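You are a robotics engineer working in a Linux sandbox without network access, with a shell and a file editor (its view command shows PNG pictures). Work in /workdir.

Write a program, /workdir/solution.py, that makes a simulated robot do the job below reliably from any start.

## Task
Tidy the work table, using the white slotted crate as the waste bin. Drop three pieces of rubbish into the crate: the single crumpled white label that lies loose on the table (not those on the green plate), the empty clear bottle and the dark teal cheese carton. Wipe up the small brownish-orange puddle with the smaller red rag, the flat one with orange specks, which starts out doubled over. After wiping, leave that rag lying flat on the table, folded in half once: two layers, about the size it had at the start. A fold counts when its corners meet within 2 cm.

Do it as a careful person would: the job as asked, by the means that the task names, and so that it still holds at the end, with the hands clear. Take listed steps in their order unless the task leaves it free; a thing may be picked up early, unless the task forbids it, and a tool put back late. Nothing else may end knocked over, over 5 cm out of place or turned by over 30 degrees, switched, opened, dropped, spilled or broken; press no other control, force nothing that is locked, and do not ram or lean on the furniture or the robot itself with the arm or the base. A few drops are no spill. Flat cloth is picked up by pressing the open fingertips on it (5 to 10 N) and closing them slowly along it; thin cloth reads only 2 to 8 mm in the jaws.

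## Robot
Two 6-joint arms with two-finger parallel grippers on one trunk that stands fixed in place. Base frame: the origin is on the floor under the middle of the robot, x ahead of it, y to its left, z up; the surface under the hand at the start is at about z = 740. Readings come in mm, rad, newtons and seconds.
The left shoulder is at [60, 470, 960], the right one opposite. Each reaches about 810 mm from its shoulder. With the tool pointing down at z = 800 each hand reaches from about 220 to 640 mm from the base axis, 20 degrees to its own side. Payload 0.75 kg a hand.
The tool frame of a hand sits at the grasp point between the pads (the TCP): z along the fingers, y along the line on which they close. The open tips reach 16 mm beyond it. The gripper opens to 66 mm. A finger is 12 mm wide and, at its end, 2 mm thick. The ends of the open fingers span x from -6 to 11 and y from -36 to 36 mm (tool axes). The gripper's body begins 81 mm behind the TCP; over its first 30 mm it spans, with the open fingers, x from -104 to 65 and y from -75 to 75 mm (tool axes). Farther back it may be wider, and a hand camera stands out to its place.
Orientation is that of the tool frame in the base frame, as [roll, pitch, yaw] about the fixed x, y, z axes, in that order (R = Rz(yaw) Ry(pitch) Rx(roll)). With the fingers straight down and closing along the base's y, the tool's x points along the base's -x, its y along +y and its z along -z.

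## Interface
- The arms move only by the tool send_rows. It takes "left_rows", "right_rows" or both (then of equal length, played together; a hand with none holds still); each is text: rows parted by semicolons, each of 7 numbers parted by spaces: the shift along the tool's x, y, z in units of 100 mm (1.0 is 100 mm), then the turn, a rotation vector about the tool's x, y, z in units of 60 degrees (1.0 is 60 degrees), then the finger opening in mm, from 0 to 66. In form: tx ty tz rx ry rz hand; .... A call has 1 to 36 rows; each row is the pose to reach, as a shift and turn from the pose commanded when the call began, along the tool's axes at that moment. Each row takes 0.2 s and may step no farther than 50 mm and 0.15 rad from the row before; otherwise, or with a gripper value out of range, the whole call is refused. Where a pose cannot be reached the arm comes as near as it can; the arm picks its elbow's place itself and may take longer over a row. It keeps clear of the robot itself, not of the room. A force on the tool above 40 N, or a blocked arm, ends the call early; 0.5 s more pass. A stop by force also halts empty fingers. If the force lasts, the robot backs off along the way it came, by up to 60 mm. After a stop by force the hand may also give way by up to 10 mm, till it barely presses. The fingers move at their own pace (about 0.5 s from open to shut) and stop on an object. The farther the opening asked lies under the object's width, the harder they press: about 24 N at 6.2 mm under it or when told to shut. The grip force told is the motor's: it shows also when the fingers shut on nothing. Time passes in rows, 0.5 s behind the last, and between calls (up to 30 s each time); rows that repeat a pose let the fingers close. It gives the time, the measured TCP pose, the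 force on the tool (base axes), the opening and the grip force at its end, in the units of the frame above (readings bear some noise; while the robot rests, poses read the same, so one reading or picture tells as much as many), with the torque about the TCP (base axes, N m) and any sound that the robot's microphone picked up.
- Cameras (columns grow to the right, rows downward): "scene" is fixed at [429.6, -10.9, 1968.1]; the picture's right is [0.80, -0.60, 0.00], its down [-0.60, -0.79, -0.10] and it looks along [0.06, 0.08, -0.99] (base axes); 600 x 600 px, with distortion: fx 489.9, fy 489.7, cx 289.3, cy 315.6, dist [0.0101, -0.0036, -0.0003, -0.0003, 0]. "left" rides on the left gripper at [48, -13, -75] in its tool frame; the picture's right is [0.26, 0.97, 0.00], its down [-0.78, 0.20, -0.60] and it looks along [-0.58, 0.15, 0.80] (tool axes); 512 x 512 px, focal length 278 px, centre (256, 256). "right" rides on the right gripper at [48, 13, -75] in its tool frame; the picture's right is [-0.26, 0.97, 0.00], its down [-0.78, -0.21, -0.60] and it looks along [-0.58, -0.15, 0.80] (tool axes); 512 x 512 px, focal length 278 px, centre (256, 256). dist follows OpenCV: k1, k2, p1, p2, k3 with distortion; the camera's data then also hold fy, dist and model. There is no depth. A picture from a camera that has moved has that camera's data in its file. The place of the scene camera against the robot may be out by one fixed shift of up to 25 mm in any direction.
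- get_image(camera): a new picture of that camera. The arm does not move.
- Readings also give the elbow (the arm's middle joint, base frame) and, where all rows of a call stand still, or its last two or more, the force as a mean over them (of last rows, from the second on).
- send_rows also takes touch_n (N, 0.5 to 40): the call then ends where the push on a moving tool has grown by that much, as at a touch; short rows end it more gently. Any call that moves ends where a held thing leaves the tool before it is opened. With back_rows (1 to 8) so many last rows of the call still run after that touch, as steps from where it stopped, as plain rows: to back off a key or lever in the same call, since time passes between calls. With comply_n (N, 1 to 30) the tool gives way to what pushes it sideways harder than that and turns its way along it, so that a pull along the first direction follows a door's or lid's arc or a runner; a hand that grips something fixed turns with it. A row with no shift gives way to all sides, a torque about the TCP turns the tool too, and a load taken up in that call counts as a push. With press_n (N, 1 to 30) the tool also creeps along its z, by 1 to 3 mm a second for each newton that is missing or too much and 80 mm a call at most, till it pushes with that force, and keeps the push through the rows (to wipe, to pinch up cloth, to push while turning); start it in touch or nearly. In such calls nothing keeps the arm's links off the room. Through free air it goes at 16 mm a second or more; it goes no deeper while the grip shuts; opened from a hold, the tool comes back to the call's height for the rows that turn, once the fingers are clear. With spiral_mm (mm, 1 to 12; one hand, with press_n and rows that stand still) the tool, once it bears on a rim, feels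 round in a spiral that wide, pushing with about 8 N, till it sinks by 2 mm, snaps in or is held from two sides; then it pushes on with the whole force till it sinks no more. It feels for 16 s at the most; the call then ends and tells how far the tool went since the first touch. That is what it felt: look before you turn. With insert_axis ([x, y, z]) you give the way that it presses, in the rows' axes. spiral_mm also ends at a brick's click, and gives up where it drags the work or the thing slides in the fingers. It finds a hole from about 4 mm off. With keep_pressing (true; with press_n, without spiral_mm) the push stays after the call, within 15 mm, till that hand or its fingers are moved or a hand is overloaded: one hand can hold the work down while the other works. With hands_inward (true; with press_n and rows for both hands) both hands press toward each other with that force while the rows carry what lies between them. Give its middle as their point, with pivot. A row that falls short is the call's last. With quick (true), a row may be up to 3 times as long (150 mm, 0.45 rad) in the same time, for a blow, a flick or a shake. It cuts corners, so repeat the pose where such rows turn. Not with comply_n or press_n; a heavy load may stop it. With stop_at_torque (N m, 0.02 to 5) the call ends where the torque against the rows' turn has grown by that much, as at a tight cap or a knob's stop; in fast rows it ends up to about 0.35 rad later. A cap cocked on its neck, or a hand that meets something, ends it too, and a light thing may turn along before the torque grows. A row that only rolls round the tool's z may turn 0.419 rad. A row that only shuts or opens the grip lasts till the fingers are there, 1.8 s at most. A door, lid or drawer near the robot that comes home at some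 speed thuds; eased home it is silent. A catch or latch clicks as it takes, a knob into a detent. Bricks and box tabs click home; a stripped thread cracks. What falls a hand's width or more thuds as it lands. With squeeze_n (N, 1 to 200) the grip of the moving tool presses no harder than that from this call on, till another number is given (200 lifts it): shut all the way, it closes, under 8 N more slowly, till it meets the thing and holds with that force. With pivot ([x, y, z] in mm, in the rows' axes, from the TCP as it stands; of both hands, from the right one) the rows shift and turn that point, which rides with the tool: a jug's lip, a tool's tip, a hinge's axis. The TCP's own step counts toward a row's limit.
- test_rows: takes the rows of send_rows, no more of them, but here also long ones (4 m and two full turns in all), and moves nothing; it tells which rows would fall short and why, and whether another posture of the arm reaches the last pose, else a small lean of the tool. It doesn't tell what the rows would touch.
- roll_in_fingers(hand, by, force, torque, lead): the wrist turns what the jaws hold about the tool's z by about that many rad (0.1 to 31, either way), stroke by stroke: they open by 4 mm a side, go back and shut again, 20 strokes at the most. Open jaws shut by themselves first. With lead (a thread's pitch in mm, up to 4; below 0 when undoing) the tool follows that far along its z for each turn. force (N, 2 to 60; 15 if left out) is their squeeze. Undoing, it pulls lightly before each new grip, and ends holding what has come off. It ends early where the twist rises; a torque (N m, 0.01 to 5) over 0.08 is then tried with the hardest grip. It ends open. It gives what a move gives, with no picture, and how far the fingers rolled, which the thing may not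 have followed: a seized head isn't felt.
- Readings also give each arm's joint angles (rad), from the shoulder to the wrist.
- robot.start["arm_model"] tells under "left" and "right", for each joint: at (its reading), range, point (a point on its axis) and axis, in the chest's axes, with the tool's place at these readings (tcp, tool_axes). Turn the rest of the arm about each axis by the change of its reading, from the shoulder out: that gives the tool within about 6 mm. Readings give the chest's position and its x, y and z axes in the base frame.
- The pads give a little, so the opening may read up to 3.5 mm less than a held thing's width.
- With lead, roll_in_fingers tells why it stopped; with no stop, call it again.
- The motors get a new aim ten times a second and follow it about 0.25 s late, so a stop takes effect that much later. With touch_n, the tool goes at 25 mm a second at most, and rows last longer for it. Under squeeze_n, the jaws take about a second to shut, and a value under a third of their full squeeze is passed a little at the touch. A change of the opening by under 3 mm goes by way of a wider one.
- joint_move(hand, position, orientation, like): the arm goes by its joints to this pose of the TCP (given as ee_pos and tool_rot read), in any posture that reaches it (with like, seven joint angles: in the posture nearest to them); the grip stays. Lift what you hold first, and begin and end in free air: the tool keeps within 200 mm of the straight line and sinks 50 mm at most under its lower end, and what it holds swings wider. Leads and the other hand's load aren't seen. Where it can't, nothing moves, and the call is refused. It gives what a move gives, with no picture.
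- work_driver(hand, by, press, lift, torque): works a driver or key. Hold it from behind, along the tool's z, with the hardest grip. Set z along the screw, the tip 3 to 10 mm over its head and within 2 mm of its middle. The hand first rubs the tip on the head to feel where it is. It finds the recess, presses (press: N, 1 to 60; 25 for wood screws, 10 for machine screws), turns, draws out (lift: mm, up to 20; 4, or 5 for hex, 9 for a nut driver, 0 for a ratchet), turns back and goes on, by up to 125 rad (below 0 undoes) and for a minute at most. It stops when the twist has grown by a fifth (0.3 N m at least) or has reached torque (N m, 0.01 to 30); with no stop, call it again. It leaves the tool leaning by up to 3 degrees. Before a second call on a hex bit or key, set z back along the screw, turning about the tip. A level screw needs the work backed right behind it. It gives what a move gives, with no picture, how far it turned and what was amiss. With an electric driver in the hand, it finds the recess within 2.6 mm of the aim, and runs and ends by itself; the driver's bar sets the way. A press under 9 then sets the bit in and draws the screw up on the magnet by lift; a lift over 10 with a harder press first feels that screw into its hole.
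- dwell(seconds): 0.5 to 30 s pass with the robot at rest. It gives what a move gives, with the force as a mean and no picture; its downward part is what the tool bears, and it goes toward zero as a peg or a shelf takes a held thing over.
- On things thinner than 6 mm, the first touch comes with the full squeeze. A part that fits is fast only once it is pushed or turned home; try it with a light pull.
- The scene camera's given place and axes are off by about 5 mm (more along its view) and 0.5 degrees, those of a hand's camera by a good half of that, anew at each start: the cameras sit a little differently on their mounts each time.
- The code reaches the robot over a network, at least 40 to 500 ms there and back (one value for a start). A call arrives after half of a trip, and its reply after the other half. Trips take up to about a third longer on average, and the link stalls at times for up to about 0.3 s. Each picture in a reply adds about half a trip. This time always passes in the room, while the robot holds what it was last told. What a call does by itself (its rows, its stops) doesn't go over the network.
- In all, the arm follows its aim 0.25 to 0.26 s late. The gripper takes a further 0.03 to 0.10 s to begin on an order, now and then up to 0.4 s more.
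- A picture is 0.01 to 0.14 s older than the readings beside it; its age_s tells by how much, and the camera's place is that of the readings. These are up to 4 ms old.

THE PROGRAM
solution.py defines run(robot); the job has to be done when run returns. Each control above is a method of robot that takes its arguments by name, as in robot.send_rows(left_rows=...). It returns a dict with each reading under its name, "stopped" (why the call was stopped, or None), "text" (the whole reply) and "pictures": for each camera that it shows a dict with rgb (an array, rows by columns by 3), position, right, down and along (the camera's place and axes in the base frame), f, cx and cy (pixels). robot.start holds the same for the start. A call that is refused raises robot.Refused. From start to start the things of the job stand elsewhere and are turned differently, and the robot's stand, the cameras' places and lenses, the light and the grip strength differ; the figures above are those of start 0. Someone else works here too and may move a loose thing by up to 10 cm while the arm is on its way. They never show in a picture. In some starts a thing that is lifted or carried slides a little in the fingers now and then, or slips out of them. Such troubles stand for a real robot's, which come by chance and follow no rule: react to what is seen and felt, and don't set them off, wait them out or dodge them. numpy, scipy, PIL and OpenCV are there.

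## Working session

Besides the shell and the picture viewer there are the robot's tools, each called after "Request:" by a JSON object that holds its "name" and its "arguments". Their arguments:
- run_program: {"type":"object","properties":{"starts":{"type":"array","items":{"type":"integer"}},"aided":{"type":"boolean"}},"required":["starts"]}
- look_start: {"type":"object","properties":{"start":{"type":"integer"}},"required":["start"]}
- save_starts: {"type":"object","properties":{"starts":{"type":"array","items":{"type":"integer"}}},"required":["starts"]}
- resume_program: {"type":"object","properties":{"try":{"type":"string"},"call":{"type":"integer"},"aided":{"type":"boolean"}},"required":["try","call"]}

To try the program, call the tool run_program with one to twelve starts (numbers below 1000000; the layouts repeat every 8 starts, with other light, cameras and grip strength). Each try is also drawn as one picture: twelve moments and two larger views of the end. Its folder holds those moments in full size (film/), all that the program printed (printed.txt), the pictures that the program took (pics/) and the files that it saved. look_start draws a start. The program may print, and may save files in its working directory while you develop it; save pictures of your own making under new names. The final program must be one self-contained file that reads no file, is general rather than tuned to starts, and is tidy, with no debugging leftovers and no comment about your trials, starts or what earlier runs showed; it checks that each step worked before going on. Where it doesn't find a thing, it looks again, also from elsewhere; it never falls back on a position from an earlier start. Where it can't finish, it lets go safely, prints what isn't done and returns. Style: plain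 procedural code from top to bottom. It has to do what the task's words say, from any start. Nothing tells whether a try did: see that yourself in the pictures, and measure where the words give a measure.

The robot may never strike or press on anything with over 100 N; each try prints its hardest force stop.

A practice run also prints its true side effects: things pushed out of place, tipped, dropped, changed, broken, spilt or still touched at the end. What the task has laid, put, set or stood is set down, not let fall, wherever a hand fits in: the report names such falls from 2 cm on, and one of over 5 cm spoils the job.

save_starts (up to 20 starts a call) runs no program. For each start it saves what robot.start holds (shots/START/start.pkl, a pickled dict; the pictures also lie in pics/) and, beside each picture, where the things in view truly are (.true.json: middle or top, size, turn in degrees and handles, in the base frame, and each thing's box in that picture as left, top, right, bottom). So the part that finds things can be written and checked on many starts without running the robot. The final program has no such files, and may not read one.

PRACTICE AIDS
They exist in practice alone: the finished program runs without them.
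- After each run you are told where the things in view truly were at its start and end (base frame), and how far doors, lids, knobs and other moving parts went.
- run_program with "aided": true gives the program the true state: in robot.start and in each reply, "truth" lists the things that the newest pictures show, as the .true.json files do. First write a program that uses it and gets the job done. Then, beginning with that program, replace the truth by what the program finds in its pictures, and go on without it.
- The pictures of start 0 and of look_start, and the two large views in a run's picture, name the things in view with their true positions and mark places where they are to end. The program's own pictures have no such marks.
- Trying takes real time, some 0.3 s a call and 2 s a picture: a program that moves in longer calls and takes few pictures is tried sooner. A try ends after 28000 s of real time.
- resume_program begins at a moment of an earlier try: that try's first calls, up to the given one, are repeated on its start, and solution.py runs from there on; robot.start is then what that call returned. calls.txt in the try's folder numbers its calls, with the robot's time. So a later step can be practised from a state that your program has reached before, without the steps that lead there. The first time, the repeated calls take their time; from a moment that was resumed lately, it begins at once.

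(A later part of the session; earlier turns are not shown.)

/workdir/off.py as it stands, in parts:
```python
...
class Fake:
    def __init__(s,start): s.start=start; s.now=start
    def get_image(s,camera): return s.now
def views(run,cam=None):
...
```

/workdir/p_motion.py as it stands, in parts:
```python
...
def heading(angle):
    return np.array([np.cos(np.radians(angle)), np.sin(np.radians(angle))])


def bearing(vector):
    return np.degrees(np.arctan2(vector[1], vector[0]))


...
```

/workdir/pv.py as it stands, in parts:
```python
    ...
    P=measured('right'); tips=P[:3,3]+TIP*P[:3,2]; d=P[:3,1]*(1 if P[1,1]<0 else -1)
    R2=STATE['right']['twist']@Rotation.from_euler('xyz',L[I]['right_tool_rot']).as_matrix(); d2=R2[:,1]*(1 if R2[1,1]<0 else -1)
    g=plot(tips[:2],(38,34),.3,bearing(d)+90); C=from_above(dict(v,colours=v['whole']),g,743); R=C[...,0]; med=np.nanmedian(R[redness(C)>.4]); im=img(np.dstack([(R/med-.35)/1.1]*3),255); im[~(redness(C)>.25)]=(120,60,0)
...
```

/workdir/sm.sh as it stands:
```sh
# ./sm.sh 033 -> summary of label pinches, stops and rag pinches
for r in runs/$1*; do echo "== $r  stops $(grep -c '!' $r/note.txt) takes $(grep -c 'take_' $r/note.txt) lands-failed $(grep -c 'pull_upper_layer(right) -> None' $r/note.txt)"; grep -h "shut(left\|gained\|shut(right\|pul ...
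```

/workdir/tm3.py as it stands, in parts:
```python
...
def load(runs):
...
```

```bash
cd /workdir && cat pv2.py rv.py tm3.py fp.py
```

```text
# usage: pv2.py run... -> picture before every pinch, fingertips marked, edge traced
from off import *
ims=[]
for run in sys.argv[1:]:
    L=pickle.load(open(run+'/log.pkl','rb'))
    Is=[i for i,r in enumerate(L) if 'press_n' in r['args'] and 'right_rows' in r['args'] and float(r['args']['right_rows'].split()[-1])==0 and float(r['args']['right_rows'].split(';')[0].split()[-1])>12][:4]
    M=None
    for i,v,T in replay(run,'right'):
        if M is None and STATE['right']['mount'].any(): find_fingertips(v); M=STATE['right']['mount'].copy()
        if i+1 not in Is: continue
        STATE['right']['mount']=M; I=i+1; w=width('right')
        A=STATE['right']['twist']@v['tool']; tips=v['tcp']+TIP*A[:,2]; d=A[:,1]*(1 if A[1,1]<0 else -1); o=d[:2]/length(d[:2])
        W=dict(v,colours=v['whole'].copy()); hide_fingers(W,w)
        g=plot(tips[:2],(38,26),.3,bearing(d)+90); C=from_above(dict(v,colours=v['whole']),g,743); R=C[...,0]; med=np.nanmedian(R[redness(C)>.4]); im=img(np.dstack([(R/med-.35)/1.1]*3),255); im[~(redness(C)>.25)]=(120,60,0)
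        for s in(-1,1): cv2.polylines(im,[cell(g,[tips[:2]+s*w/2*d[:2]+a*A[:2,0] for a in(-6,6)])],False,(0,255,0))




        ims.append(tag(im,'%s w%.1f g%d'%(run[5:].replace('_start',':'),L[I]['right_grip_width'],L[I]['right_grip_force'])))
sheet(ims,5)
# usage: rv.py run... -> overhead ortho views of the rag with true corners
from off import *
ims=[]; n=int(sys.argv[1])
for run in sys.argv[2:]:
    W=[(i,v,T,dict(STATE['right'])) for i,v,T in replay(run,'right') if v['tcp'][2]>900 and 'small rag' in T]
    c0=np.array(W[0][2]['small rag']['centre']); W=[w for w in W if length(np.array(w[2]['small rag']['centre'])-c0)>100 and length(w[1]['tcp'][:2]-w[2]['small rag']['centre'][:2])<60] or W
    K=[]; 
    for w in W:
        c=np.array(w[2]['small rag']['own_corners'])
        if K and abs(c-K[-1][0]).max()<2.5: K[-1]=(c,w)
        else: K.append((c,w))
    c=K[0][0]; a=bearing(c[3]-c[0])+11; m=c[:,:2].mean(0)-12*heading(a-90)
    for c,(i,v,T,arm) in K[1:][:n]:
        STATE['right']=arm; g=plot(m,[128,66],.6,a); C=from_above(v,g,743); R=np.nan_to_num(C[...,0]); med=np.median(R[redness(C)>.5]); im=img(np.dstack([(R/med-.45)/.85]*3),255); im[~(redness(C)>.3)]=(120,60,0)
        for k,p in enumerate(cell(g,c[:,:2])): cv2.circle(im,tuple(p),2,(0,0,255),-1); cv2.putText(im,str(k),tuple(p+4),0,.4,(0,255,255))
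        ims.append(tag(im,'%s:%d gaps %s top %d'%(run[5:],i,np.linalg.norm(c[[1,2]]-c[[0,3]],axis=1).round(),T['small rag']['top_z'])))
sheet(ims,3)
# usage: tm3.py [v] -> error statistics of marks_now on cached rag states, with jitter
from tm import *
import os,multiprocessing as mp
def load(runs):
    D=pickle.load(open('rag_cache3.pkl','rb')) if os.path.exists('rag_cache3.pkl') else {}
    n=len(D)
    for r in runs:
        if r not in D:
            try:
                K=states(r); K=K[:1]+[k for k in K[1:] if k['top']<768][-2:] if len(K)>3 else K
                if '030_start36' in r: K=[states(r)[i] for i in(0,2,4,5)]
                for k in K: k['view']={q:x for q,x in k['view'].items() if q!='whole'}; k['arm']={q:x for q,x in k['arm'].items() if q!='brightest'}
                D[r]=K
            except Exception as e: D[r]=[]
    if len(D)>n: pickle.dump(D,open('rag_cache3.pkl','wb'))
    return D
def one(run):
    K=D[run]; out=[]; rng=np.random.default_rng(0)
    if len(K)<2: return out
    for rep in range(2):
        again=lambda k:(STATE.update(right=k['arm']),dict(find_rag(k['view'],k['middle']+rng.normal(0,5,2),235)[0],view=k['view']))[1]
        first=again(K[0]); marks=fold_marks(first)
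        for k in K[1:]:
            c=k['true']; now=marks_now(first,marks,again(k))
            g=in_rag(first,now['over']-now['under']+first['origin']).ravel(); tg=in_rag(first,(c[[1,2]]-c[[0,3]])[:,:2]+first['origin']).ravel()
            out.append((run[5:],k['i'],g,tg))
    return out
if __name__=='__main__':
    D=load([r for p in('021','022','024','026_start3[145]','03[0-9]','04[0-9]') for r in sorted(glob.glob('runs/'+p+'*')) if os.path.exists(r+'/log.pkl')]); shot(0); cv2.setNumThreads(1)
    R=sum(mp.Pool(2).map(one,list(D),1),[]); E=np.array([g-t for _,_,g,t in R]); L=np.array([np.hypot(g[::2],g[1::2])-np.hypot(t[::2],t[1::2]) for _,_,g,t in R])
    print(len(E),'mean',E.mean(0),'sd',E.std(0),'max',abs(E).max(0),'| length mean',L.mean(0),'sd',L.std(0),'min',L.min(0))
    seen=set()
    for (run,i,g,t),e in zip(R,E):
        if abs(e).max()>float(sys.argv[1] if len(sys.argv)>1 else 6) and (run,i) not in seen: seen.add((run,i)); print(run,i,'err',e.round(),'seen',np.hypot(g[::2],g[1::2]).round(),'true',np.hypot(t[::2],t[1::2]).round())
# usage: fp.py run... -> per pinch: where it was (rag frame), hand motion, and the motion of the 4 corners
import pickle,sys,numpy as np
np.set_printoptions(suppress=True,precision=0,linewidth=200)
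for run in sys.argv[1:]:
    L=pickle.load(open(run+'/log.pkl','rb')); C=None; S=[]
    for i,r in enumerate(L):
        for t in r.get('truth',[]):
            if t['name']=='small rag': C=np.array(t['own_corners']); top=t['top_z']
        S.append((C,top if C is not None else 0))
    for i,r in enumerate(L):
        a=r['args']
        if 'press_n' in a and 'right_rows' in a and float(a['right_rows'].split()[-1])==0 and float(a['right_rows'].split(';')[0].split()[-1])>5:
            j=i
            while j+1<len(L) and float(L[j+1]['args'].get('right_rows','1').split()[-1])==0: j+=1
            C0=S[i-1][0]; d=(C0[3]-C0[0])[:2]; an=np.arctan2(d[1],d[0])+np.radians(11); u=np.array([np.cos(an),np.sin(an)]); F=np.array([u,[u[1],-u[0]]]).T
            P=lambda k:np.array(L[k]['right_ee_pos'])
            print(run[5:],i,'at',(P(i)-C0[0])[:2]@F+[10,55],'w',r['right_grip_width'],'path',' '.join('%d,%d,%d'%(*((P(k)-P(i))[:2]@F).round(),round((P(k)-P(i))[2])) for k in range(i+2,j+1)))
            for k,n in ((i,'shut'),(j,'pull'),(min(j+4,len(L)-1),'free')): print('    ',n,((S[k][0]-C0)[:,:2]@F).ravel(),'z',S[k][0][:,2]-740,'top',S[k][1])
```

```bash
cd /workdir && python pv2.py runs/037_start104 runs/037_start105 runs/037_start106 runs/037_start107 runs/037_start109 runs/037_start108 runs/037_start110 runs/037_start111 && cp v/a.png v/b.png; python fp.py runs/037_start108 runs/037_start104 | head -24;  for s in 104 105 106 107 109 111; do echo "$s $(grep -h 'shut(right\|pull_upper\|calibrate(right' runs/037_start$s/note.txt | sed 's/shut(right 3) -> None at .*\] w/w/; s/pull_upper_layer(right) ->/L/; s/TRUE \[[^]]*\] =//; s/open.*//; s/^[0-9]* t[0-9]*//' | tr '\n' '|')"; done
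```

```text
037_start108 155 at [92. 32.] w 1.3 path -2,6,4 -5,10,9 -8,13,8 -8,14,6 -10,15,6
     shut [ 8. 13.  7. 12.  0.  1. -1.  1.] z [9. 5. 5. 0.] top 756.0
     pull [  7.  44.   1.  37.  -5. -11.  -4.  -7.] z [3. 4. 8. 0.] top 757.0
     free [  4.  44.  -2.  38.  -5. -13.  -1.  -9.] z [2. 2. 8. 0.] top 752.0
037_start108 182 at [122.  31.] w 1.3 path -5,6,5
     shut [ 3. -2.  0. -1. -1. -4. -4. -3.] z [19. 14. 19. 15.] top 761.0
     pull [ -2.   0.  -3.   1.  -4.  -0. -11.  -2.] z [ 5.  4. 21. 19.] top 761.0
     free [-2.  0. -3.  1. -2.  4. -9.  1.] z [ 4.  3. 17. 15.] top 758.0
037_start108 200 at [122.  35.] w 1.7 path -5,6,4
     shut [10. 16.  6. 11.  0.  0.  3. -0.] z [ 1. 14. 17. 11.] top 762.0
     pull [ 3. 18.  0. 15. -3.  1.  1.  2.] z [ 0.  9. 18. 16.] top 764.0
     free [ 2. 17. -1. 14. -1.  3.  4.  4.] z [ 0.  7. 13.  9.] top 756.0
037_start108 219 at [64. 41.] w 1.7 path -3,7,7
     shut [11.  2.  6. 10.  2. -2.  3. -2.] z [22.  8. 10.  0.] top 762.0
     pull [ 1.  8. -1. 12.  2. -5.  3. -3.] z [21. 10. 10.  0.] top 761.0
     free [-0. 15. -0. 13.  1. -4.  3. -3.] z [ 3.  3. 10.  0.] top 754.0
037_start108 241 at [151.  38.] w 2.0 path -6,5,2
     shut [  0.  -1.   0.   0.  -3.   2. -10.   0.] z [ 2.  3. 19.  5.] top 759.0
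     pull [ -2.  -3.  -3.  -1.  -9.   9. -17.   5.] z [ 2.  3. 20.  4.] top 764.0
     free [-2. -3. -2. -3. -5. 11. -9.  7.] z [ 2.  3. 13.  0.] top 754.0
037_start108 259 at [180.  49.] w 1.3 path -6,6,2 -5,10,6 -6,14,7
     shut [ -0.  -8.   1.  -5.  -3.   8. -13. -11.] z [2. 3. 6. 5.] top 755.0
     pull [ -1. -16.   2. -12. -10.  21. -17.   5.] z [2. 3. 6. 9.] top 758.0
     free [ -1. -16.   2. -12.  -4.  19. -14.  10.] z [2. 3. 7. 6.] top 754.0
104  calibrate(right) -> None [-0.9 -0.7 -0. ] [-5.4  1.1  4.1]| w 1.4 g 24.0| L 1  [12.  9.] top 757 |
105  calibrate(right) -> None [-0.7  2.2  0. ] [-8.2 -2.2  6.8]| w 1.1 g 28.9| L 1  [12.  8.] top 759 |
106  calibrate(right) -> None [ 0.2 -3.4 -0. ] [ 4.5  0.2 -2.9]| w 0.8 g 33.1| L 1  [12. 10.] top 757 |
107  calibrate(right) -> None [-1.6 -2.  -0. ] [-0.1 -1.8  2.6]| w 0.9 g 33.1| L 1  [14.  9.] top 756 |
109  calibrate(right) -> None [-0.3 -0.8 -0. ] [-3.8  1.5  0.2]| w 1.4 g 0.0| L 0  [20. 35.] top 751 | w 1.1 g 33.4| L 1  [13.  8.] top 756 |
111  calibrate(right) -> None [1.6 1.5 0. ] [-2.2  0.3  0. ]| w 1.4 g 23.7| L 1  [15. 12.] top 757 | w 1.6 g 0.0| L 0  [15. 12.] top 755 |<string>:276: RuntimeWarning: invalid value encountered in cast
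```

View /workdir/v/b.png

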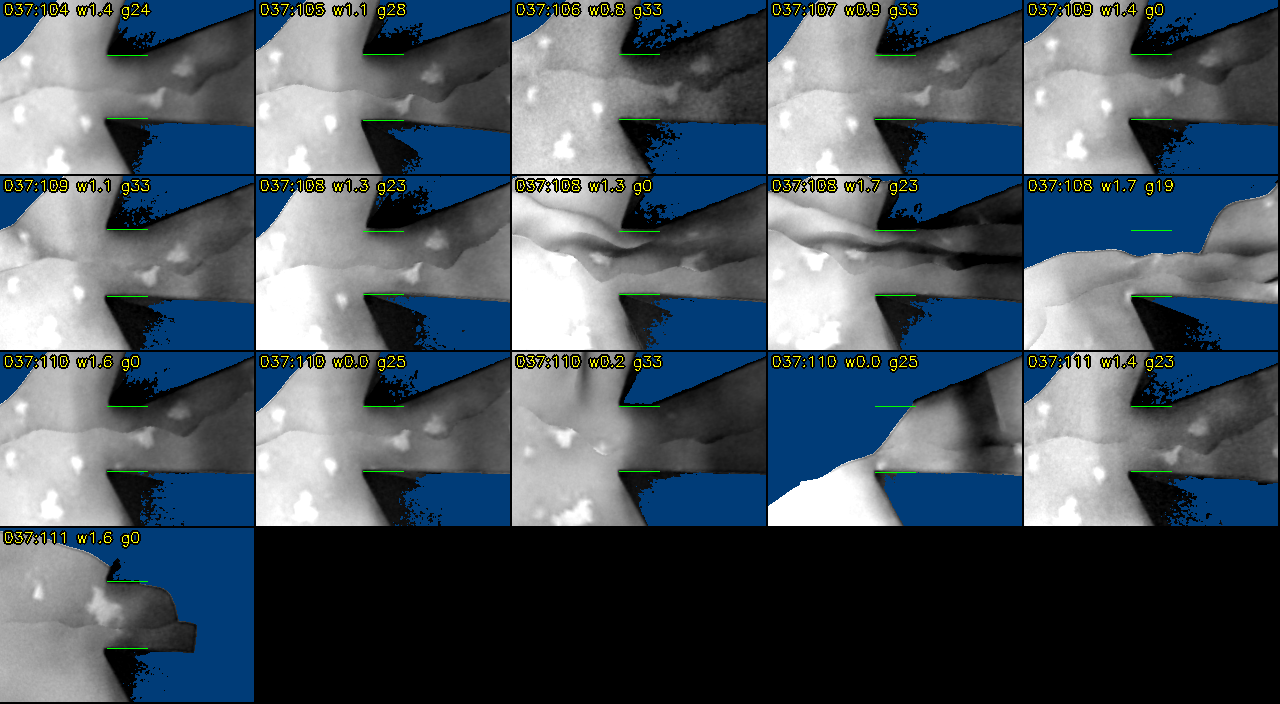

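```bash
cd /workdir && cat > t16.py <<'E'
# table of first rag pinches: calibration, roll, inset, width, and what moved
from off import *
import re
rows=[]
for run in sys.argv[2:]:
    try: L=pickle.load(open(run+'/log.pkl','rb'))
    except Exception: continue
    S=[]; C=None
    for r in L:
        for t in r.get('truth',[]):
            if t['name']=='small rag': C=(np.array(t['own_corners']),t['top_z'])
        S.append(C)
    Is=[i for i,r in enumerate(L) if 'press_n' in r['args'] and 'right_rows' in r['args'] and float(r['args']['right_rows'].split()[-1])==0 and float(r['args']['right_rows'].split(';')[0].split()[-1])>12]
    for k,i in enumerate(Is[:int(sys.argv[1])]):
        j=i
        while j+1<len(L) and float(L[j+1]['args'].get('right_rows','1').split()[-1])==0: j+=1
        p=next(L[q] for q in range(i-1,0,-1) if 'right_ee_pos' in L[q] and L[q]['call']!='get_image'); tw=L[i]['arms']['right']['twist']
        Ar=Rotation.from_euler('xyz',p['right_tool_rot']).as_matrix(); A=tw@Ar
        C0=S[i-1][0]; u=heading(bearing(C0[3]-C0[0])+11); F=np.array([u,[u[1],-u[0]]]).T
        sg=np.sign(A[:2,1]@F[:,1]); ro=lambda A:np.degrees(np.arcsin(sg*A[2,1]))
        mv=lambda q:((S[q][0]-C0)[:,:2]@F)
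        e=S[min(j+4,len(L)-1)][0]; g=np.linalg.norm(e[[1,2]]-e[[0,3]],axis=1)
        rows.append((int(run.split('start')[1])%8,'%s#%d tw %4.1f %4.1f roll %.1f raw %4.1f lean %2.0f z%.1f U%3d w%.1f g%2d shut N%s z%2d top%2d -> %s'%(run[5:].replace('_start',':').ljust(7),k,*Rotation.from_matrix(tw).as_rotvec(degrees=True)[:2],ro(A),ro(Ar),np.degrees(np.arcsin(A[2,0])),p['right_ee_pos'][2],(p['right_ee_pos'][:2]-C0[0,:2])@u+10,L[i]['right_grip_width'],L[i]['right_grip_force'],' '.join('%3d'%x for x in mv(i)[:,1]),S[i][0][0,2]-740,S[i][1]-740,np.int32(g))))
for l,r in sorted(rows): print(l,r)
E
python t16.py 1 runs/024* runs/026* runs/030* runs/033* runs/037*
```

```text
0 024:24 #0 tw -1.1 -0.8 roll 4.9 raw  3.8 lean -0 z759.0 U 91 w1.1 g28 shut N 11   8   0   0 z 8 top16 -> [14  5]
0 030:40 #0 tw -0.5 -1.0 roll 4.8 raw  4.4 lean  0 z759.3 U 92 w0.6 g20 shut N 13   6   0   0 z 6 top18 -> [12 14]
0 033:48 #0 tw -1.2 -1.0 roll 3.3 raw  2.0 lean -0 z759.0 U 93 w1.4 g25 shut N  1   8   0   0 z 0 top19 -> [12  5]
0 037:104#0 tw -0.9 -0.7 roll 3.2 raw  2.3 lean -0 z759.1 U 91 w1.4 g24 shut N 11  11  -1   0 z11 top17 -> [11  8]
1 026:33 #0 tw  0.7  1.8 roll 4.8 raw  5.4 lean  0 z759.0 U 91 w1.4 g 0 shut N  2   6   0   0 z 0 top12 -> [21 37]
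1 030:33 #0 tw  0.0  2.6 roll 5.1 raw  5.3 lean -0 z759.4 U 92 w0.0 g22 shut N 11   8   0   1 z 7 top12 -> [21 35]
1 033:33 #0 tw  0.5  2.1 roll 3.4 raw  3.9 lean  0 z758.8 U 91 w1.9 g 0 shut N  3   7   0   0 z 0 top16 -> [30 28]
1 037:105#0 tw -0.7  2.2 roll 3.4 raw  2.7 lean -0 z758.7 U 92 w1.1 g28 shut N  3   6   0   0 z 2 top16 -> [12  7]
2 024:18 #0 tw -0.3 -3.5 roll 5.1 raw  4.9 lean -0 z760.0 U 88 w1.4 g23 shut N  9   5   0   0 z 8 top16 -> [15 16]
2 026:34 #0 tw -1.3 -2.3 roll 4.6 raw  3.5 lean -0 z759.8 U 91 w0.0 g26 shut N  3   7   0   0 z 3 top16 -> [19 34]
2 030:34 #0 tw -1.2 -3.0 roll 5.1 raw  4.4 lean  0 z760.0 U 94 w1.8 g 0 shut N  4   6   0   0 z 0 top12 -> [20 29]
2 033:34 #0 tw  0.4 -2.6 roll 3.3 raw  3.6 lean -0 z759.9 U 89 w1.8 g 0 shut N  9   8   0   0 z 6 top14 -> [20 32]
2 037:106#0 tw  0.2 -3.4 roll 3.1 raw  3.8 lean -0 z759.8 U 89 w0.8 g33 shut N  7   7  -1   0 z 5 top19 -> [12 10]
3 026:35 #0 tw -1.7 -2.6 roll 4.7 raw  2.8 lean -0 z759.9 U 91 w1.2 g31 shut N  6  10   0   0 z 7 top17 -> [12 10]
3 030:43 #0 tw -1.8 -2.6 roll 4.8 raw  3.1 lean -0 z759.7 U 95 w0.0 g20 shut N  1   6   0   1 z 0 top12 -> [23 37]
3 033:43 #0 tw -1.8 -2.7 roll 3.3 raw  1.3 lean -0 z759.9 U 91 w1.4 g 0 shut N -1   1   1   0 z 0 top16 -> [20 34]
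3 037:107#0 tw -1.6 -2.0 roll 3.1 raw  1.3 lean -0 z759.7 U 92 w0.9 g33 shut N  3   5   0   0 z 4 top19 -> [14  9]
4 024:20 #0 tw  0.7  0.1 roll 6.2 raw  6.9 lean -0 z760.6 U 92 w1.2 g33 shut N 10   8  -1   0 z16 top21 -> [13 14]
4 030:36 #0 tw  0.3  0.2 roll 6.3 raw  6.6 lean -0 z760.6 U 93 w0.0 g25 shut N  8  10  -1   0 z 7 top13 -> [22 38]
4 033:36 #0 tw  0.7  0.5 roll 4.6 raw  5.3 lean -0 z760.5 U 90 w1.2 g32 shut N 11  10   0   0 z 8 top15 -> [13 13]
4 037:108#0 tw  0.7  1.2 roll 4.8 raw  5.8 lean -0 z760.7 U 90 w1.3 g23 shut N 12  11   0   1 z 9 top16 -> [21 36]
5 024:21 #0 tw -0.6 -0.6 roll 4.8 raw  4.3 lean -0 z758.9 U 87 w1.4 g 0 shut N 11  10   0   0 z 9 top14 -> [20 34]
5 030:37 #0 tw -0.4 -0.8 roll 5.0 raw  4.6 lean  0 z758.9 U 94 w0.0 g25 shut N  9  11  -1   0 z 6 top12 -> [21 35]
5 033:37 #0 tw -0.6 -0.9 roll 3.4 raw  2.8 lean  0 z758.7 U 93 w1.1 g33 shut N  0   6   0   0 z 0 top19 -> [13  9]
5 037:109#0 tw -0.3 -0.8 roll 3.3 raw  3.0 lean -0 z758.7 U 90 w1.4 g 0 shut N 13  11  -1   0 z 7 top14 -> [20 34]
6 030:38 #0 tw  0.8 -0.7 roll 4.8 raw  5.5 lean -0 z759.8 U 91 w1.5 g 0 shut N 11  10  -1   0 z 6 top12 -> [22 35]
6 033:46 #0 tw  1.1 -0.6 roll 3.2 raw  4.2 lean -0 z759.4 U 89 w0.0 g11 shut N  2   7   0   0 z 0 top19 -> [21 36]
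6 037:110#0 tw -0.4 -0.2 roll 3.1 raw  2.7 lean -0 z759.3 U 90 w1.6 g 0 shut N  6   7   0   0 z 0 top11 -> [19 35]
7 026:31 #0 tw  1.8  1.4 roll 5.0 raw  6.9 lean -0 z758.9 U 98 w1.1 g32 shut N  2   7   0   0 z 1 top17 -> [12  9]
7 030:39 #0 tw  2.2  1.5 roll 4.9 raw  7.4 lean -0 z758.9 U 97 w0.0 g26 shut N 13  13  -1   0 z 6 top11 -> [21 35]
7 033:47 #0 tw  1.4  1.5 roll 3.5 raw  4.9 lean -0 z758.4 U 94 w1.2 g33 shut N  0   7   0   1 z 0 top17 -> [15 11]
7 037:111#0 tw  1.6  1.5 roll 3.2 raw  5.0 lean -0 z758.3 U 95 w1.4 g23 shut N  1   7   0   0 z 0 top14 -> [15 11]
```

```bash
cd /workdir && python t16.py 9 runs/019* runs/02[0-46]* runs/030* runs/033* runs/037* | sed 's/ tw .* roll / ro /; s/raw.*lean/l/; s/ z7[0-9.]* / /' > /tmp/all.txt; grep -v '#0' /tmp/all.txt | grep '03[037]:\|024:\|026:' | sort -k2,2 | cut -c3-; echo; grep '#0' /tmp/all.txt | grep -v '03[037]:\|024:\|026:' | cut -c3-
```

```text
Traceback (most recent call last):
  File "/workdir/t16.py", line 17, in <module>
    p=next(L[q] for q in range(i-1,0,-1) if 'right_ee_pos' in L[q] and L[q]['call']!='get_image'); tw=L[i]['arms']['right']['twist']
                                                                                                      ~~~~^^^^^^^^
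KeyError: 'arms'
```

```bash
cd /workdir && python t16.py 9 runs/02[1-46]* runs/030* runs/033* runs/037* | sed 's/ tw .* roll / ro /; s/raw.*lean/l/; s/ z7[0-9.]* / /' > /tmp/all.txt; grep -v '#0' /tmp/all.txt | grep '03[037]:\|024:\|026:' | sort -k2,2 | cut -c3-; echo; grep '#0' /tmp/all.txt | grep -v '03[037]:\|024:\|026:' | cut -c3-
```

```text
024:21 #1 ro 2.9 l -0 U 93 w1.4 g20 shut N  9   9  -1   0 z15 top20 -> [11  6]
026:33 #1 ro 2.9 l  0 U 93 w0.0 g14 shut N  0   4   0   0 z 0 top18 -> [21 34]
026:33 #2 ro 0.8 l -0 U 91 w1.7 g33 shut N 13   9   0   0 z 9 top16 -> [18 37]
026:33 #3 ro 0.8 l  0 U112 w0.0 g25 shut N  0   1   4   1 z 1 top16 -> [80 90]
026:34 #1 ro 2.7 l -0 U 91 w1.8 g30 shut N  6   6   0   0 z 9 top17 -> [20 33]
026:34 #2 ro 4.7 l  0 U120 w1.3 g25 shut N -2   1   9   6 z 2 top15 -> [11 14]
030:33 #1 ro 3.8 l -0 U 92 w0.0 g24 shut N 10   9  -1   0 z 9 top16 -> [20 39]
030:33 #2 ro 2.8 l -0 U114 w0.0 g25 shut N -4   0   8   6 z 5 top17 -> [20 32]
030:33 #3 ro 2.9 l  0 U116 w0.0 g25 shut N -5   0   7   7 z 3 top19 -> [23 34]
030:33 #4 ro 2.5 l -0 U 70 w0.0 g23 shut N 12  11  -2  -1 z 0 top14 -> [24 34]
030:33 #5 ro 2.7 l -0 U 69 w0.0 g26 shut N 13  11  -6  -3 z 0 top14 -> [24 36]
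030:33 #6 ro 2.8 l  0 U150 w0.0 g26 shut N -6  -4  12   9 z 0 top14 -> [23 35]
030:33 #7 ro 2.9 l  0 U147 w0.0 g25 shut N -6  -4  10   7 z 0 top14 -> [24 28]
030:33 #8 ro 2.5 l  0 U176 w0.0 g25 shut N -6  -4   9   7 z 0 top14 -> [23 29]
030:34 #1 ro 3.9 l  0 U 91 w1.3 g 0 shut N  6   8  -1  -1 z 0 top15 -> [18 26]
030:34 #2 ro 3.1 l  0 U119 w0.0 g25 shut N -1   0   8   3 z 0 top14 -> [17 16]
030:34 #3 ro 2.9 l  0 U118 w1.3 g24 shut N -1   0   8   5 z 0 top14 -> [12  4]
030:36 #1 ro 5.3 l -0 U 88 w1.2 g32 shut N  8   5   0   0 z13 top17 -> [11 10]
030:36 #2 ro 4.9 l -1 U106 w1.1 g 0 shut N  0   2   6   2 z 0 top16 -> [12 11]
030:36 #3 ro 3.9 l -1 U106 w0.0 g25 shut N  0   5   4   2 z 0 top15 -> [19 14]
030:36 #4 ro 3.7 l -1 U 48 w1.5 g 0 shut N  8   7  -3  -3 z 0 top17 -> [20 14]
030:37 #1 ro 4.0 l  0 U 96 w0.0 g26 shut N 10  10   0   0 z 8 top14 -> [19 34]
030:37 #2 ro 2.9 l  0 U120 w0.0 g26 shut N -3   0  10   8 z 3 top15 -> [20 26]
030:37 #3 ro 2.9 l  0 U119 w0.0 g25 shut N -2  -1   8   5 z 2 top18 -> [19 20]
030:37 #4 ro 2.7 l -0 U 68 w1.6 g 0 shut N  8   8  -3  -2 z 0 top14 -> [19 21]
030:37 #5 ro 2.9 l  0 U 67 w1.3 g32 shut N 11   9   0   0 z 0 top13 -> [17 21]
030:37 #6 ro 2.8 l  0 U148 w0.0 g25 shut N -8  -6  13  12 z 0 top13 -> [18 23]
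030:37 #7 ro 2.9 l  1 U177 w0.0 g24 shut N -8  -7   7   7 z 0 top12 -> [17 22]
030:38 #1 ro 3.7 l -0 U 92 w0.0 g23 shut N  9   8  -2   0 z 9 top15 -> [22 40]
030:38 #2 ro 2.6 l  0 U119 w1.4 g 0 shut N -6  -3  11   6 z 2 top13 -> [22 36]
030:38 #3 ro 2.8 l  0 U120 w1.5 g18 shut N -4   0   7   5 z 2 top16 -> [13 22]
030:38 #4 ro 2.7 l  0 U176 w0.0 g23 shut N -4  -4  10   8 z 0 top27 -> [13 18]
030:39 #1 ro 4.1 l -0 U 95 w0.0 g26 shut N 12   9  -1   0 z10 top15 -> [20 39]
030:39 #2 ro 2.9 l  0 U119 w0.0 g25 shut N -5   0   9   6 z 5 top18 -> [20 26]
030:39 #3 ro 3.0 l  0 U117 w1.8 g 0 shut N -4  -2   6   5 z 3 top17 -> [20 20]
030:39 #4 ro 2.8 l -0 U 69 w1.4 g32 shut N  8   8   0   0 z 0 top16 -> [18 20]
030:39 #5 ro 2.8 l  0 U143 w0.7 g25 shut N -4  -2   9   7 z 0 top19 -> [18  6]
030:43 #1 ro 3.8 l -0 U 95 w1.6 g 0 shut N  0   4   0   0 z 0 top19 -> [21 39]
030:43 #2 ro 2.5 l  0 U123 w0.0 g21 shut N -2  -1  12   8 z 0 top14 -> [23 33]
030:43 #3 ro 2.7 l  0 U123 w0.0 g21 shut N -4  -2  10   8 z 0 top15 -> [22 28]
030:43 #4 ro 2.6 l -0 U 68 w1.6 g 0 shut N 11   9   0   0 z 0 top11 -> [21 28]
030:43 #5 ro 2.7 l -0 U 71 w1.4 g 0 shut N 12  10  -2  -1 z 0 top12 -> [20 30]
030:43 #6 ro 2.5 l  0 U149 w0.0 g18 shut N -6  -4  11   8 z 0 top11 -> [21 29]
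030:43 #7 ro 2.6 l  0 U148 w0.0 g20 shut N -6  -5  13  10 z 0 top11 -> [21 27]
030:43 #8 ro 2.4 l  0 U178 w0.0 g21 shut N -7  -5   8   6 z 0 top11 -> [22 27]
033:33 #1 ro 2.2 l  0 U 97 w0.5 g28 shut N  3   6  -1   0 z 0 top16 -> [14  4]
033:34 #1 ro 2.4 l  0 U117 w1.3 g24 shut N -1   8   5   0 z 2 top18 -> [10 13]
033:34 #2 ro 2.0 l  1 U176 w1.3 g33 shut N -3  -3  -2   4 z 0 top29 -> [11  6]
033:43 #1 ro 2.2 l -0 U 93 w1.3 g26 shut N  5   8   1   0 z 7 top17 -> [8 8]
033:46 #1 ro 2.0 l -0 U 91 w1.4 g 0 shut N  3   5  -1   0 z 0 top19 -> [21 35]
033:46 #2 ro 0.9 l  0 U120 w1.2 g 0 shut N  0  -1   8   6 z 0 top14 -> [20 25]
033:46 #3 ro 0.5 l  0 U119 w1.2 g31 shut N  0   1   6   4 z 0 top21 -> [25 14]
033:46 #4 ro 0.5 l -0 U 57 w1.2 g33 shut N 12   5   0   0 z 0 top14 -> [15 15]
037:108#1 ro 4.6 l -0 U120 w1.3 g 0 shut N -2   0  -4  -3 z19 top21 -> [20 38]
037:108#2 ro 3.6 l -0 U120 w1.7 g23 shut N 16  11   0   0 z 1 top22 -> [19 38]
037:108#3 ro 4.9 l -0 U 62 w1.7 g19 shut N  1   9  -1  -2 z22 top22 -> [20 38]
037:108#4 ro 6.4 l -0 U150 w2.0 g23 shut N  0   0   1   0 z 2 top19 -> [20 39]
037:108#5 ro 6.6 l -0 U178 w1.3 g22 shut N -7  -5   8 -10 z 2 top15 -> [21 38]
037:109#1 ro 2.0 l -0 U 92 w1.1 g33 shut N  8   9  -1   0 z 9 top16 -> [13  8]
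037:110#1 ro 1.9 l -0 U 91 w0.0 g25 shut N  5   8   0   0 z 0 top13 -> [18 35]
037:110#2 ro 0.9 l -0 U118 w0.2 g33 shut N -1   9  16   3 z 0 top19 -> [27 19]
037:110#3 ro 0.7 l -1 U 68 w0.0 g25 shut N 10   8  -1   0 z 0 top15 -> [25 21]
037:110#4 ro 0.5 l -1 U 61 w1.2 g29 shut N 12  11  -2  -1 z 0 top16 -> [21 24]
037:110#5 ro 0.3 l  0 U174 w1.2 g33 shut N -3  -2   6   6 z 0 top17 -> [20 10]
037:111#1 ro 3.1 l  0 U177 w1.6 g 0 shut N -4  -3   8   8 z 0 top16 -> [15 12]

021:0  #0 ro 1.3 l -0 U 73 w1.5 g24 shut N 13   9   0   0 z 1 top13 -> [14  4]
023:24 #0 ro 0.4 l -0 U 90 w1.8 g32 shut N  7  -1   2   1 z19 top25 -> [21 36]
021:1  #0 ro 1.1 l -0 U 18 w1.6 g 1 shut N  5  -2  -2  -2 z 0 top11 -> [21 18]
023:18 #0 ro 0.2 l -0 U 83 w2.2 g23 shut N  9   8   4   2 z11 top16 -> [21 33]
021:3  #0 ro 1.2 l -0 U 94 w1.4 g21 shut N  2   6   0   0 z 1 top18 -> [11  5]
021:4  #0 ro 2.4 l -0 U116 w1.5 g 0 shut N -2   0   3   1 z 0 top10 -> [19 24]
022:4  #0 ro 1.4 l -1 U 73 w1.5 g32 shut N 13  11   0   0 z 2 top11 -> [19  5]
023:20 #0 ro 1.3 l -0 U 90 w1.2 g33 shut N  9  10   1   0 z 7 top14 -> [16  8]
022:5  #0 ro -0.0 l -0 U 78 w1.3 g33 shut N 10  10   0   0 z 6 top13 -> [15  6]
023:21 #0 ro -0.0 l  0 U 88 w1.5 g22 shut N 11  13   0   0 z10 top16 -> [13  4]
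022:6  #0 ro 0.2 l -1 U 72 w1.3 g27 shut N 15  13  -1   0 z 9 top12 -> [13  4]
022:7  #0 ro 0.2 l -1 U 78 w1.3 g25 shut N 14  11   0   0 z 9 top13 -> [12  4]
```

```bash
cd /workdir && wc -l p_*.py && ls
```

```text
  442 p_job.py
  241 p_motion.py
  256 p_rag.py
  157 p_things.py
  272 p_vision.py
 1368 total
ba.pkl
ba.py
ba2.pkl
ba2.py
cache.pkl
cal.py
cal_cache.pkl
dbg.py
ed.py
fp.py
ft.py
ft2.py
info.py
kin.py
last.sh
lg.py
ll.py
lt.py
lt2.py
mk.sh
mkcache.py
mkres.py
mont.py
off.py
old2_p_rag.py
old_p_job.py
old_p_rag.py
p_job.py
p_motion.py
p_rag.py
p_things.py
p_vision.py
pics
pnp.py
pv.py
pv2.py
pv3.py
rag_cache.pkl
rag_cache3.pkl
runs
rv.py
shots
sm.sh
solution.py
start0
t1.py
t10.py
t11.py
t12.py
t13.py
t14.py
t15.py
t16.py
t2.py
t3.py
t4.py
t5.py
t6.py
t7.py
t8.py
t9.py
tc.py
tc2.py
tc3.py
tm.py
tm2.py
tm3.py
ts.py
ts2.py
tv.py
tv2.py
v
vis.py
x.py
x_lab.py
x_lab2.py
x_lab3.py
x_rag.py
x_recover.py
x_stall.py
xlib.py
```

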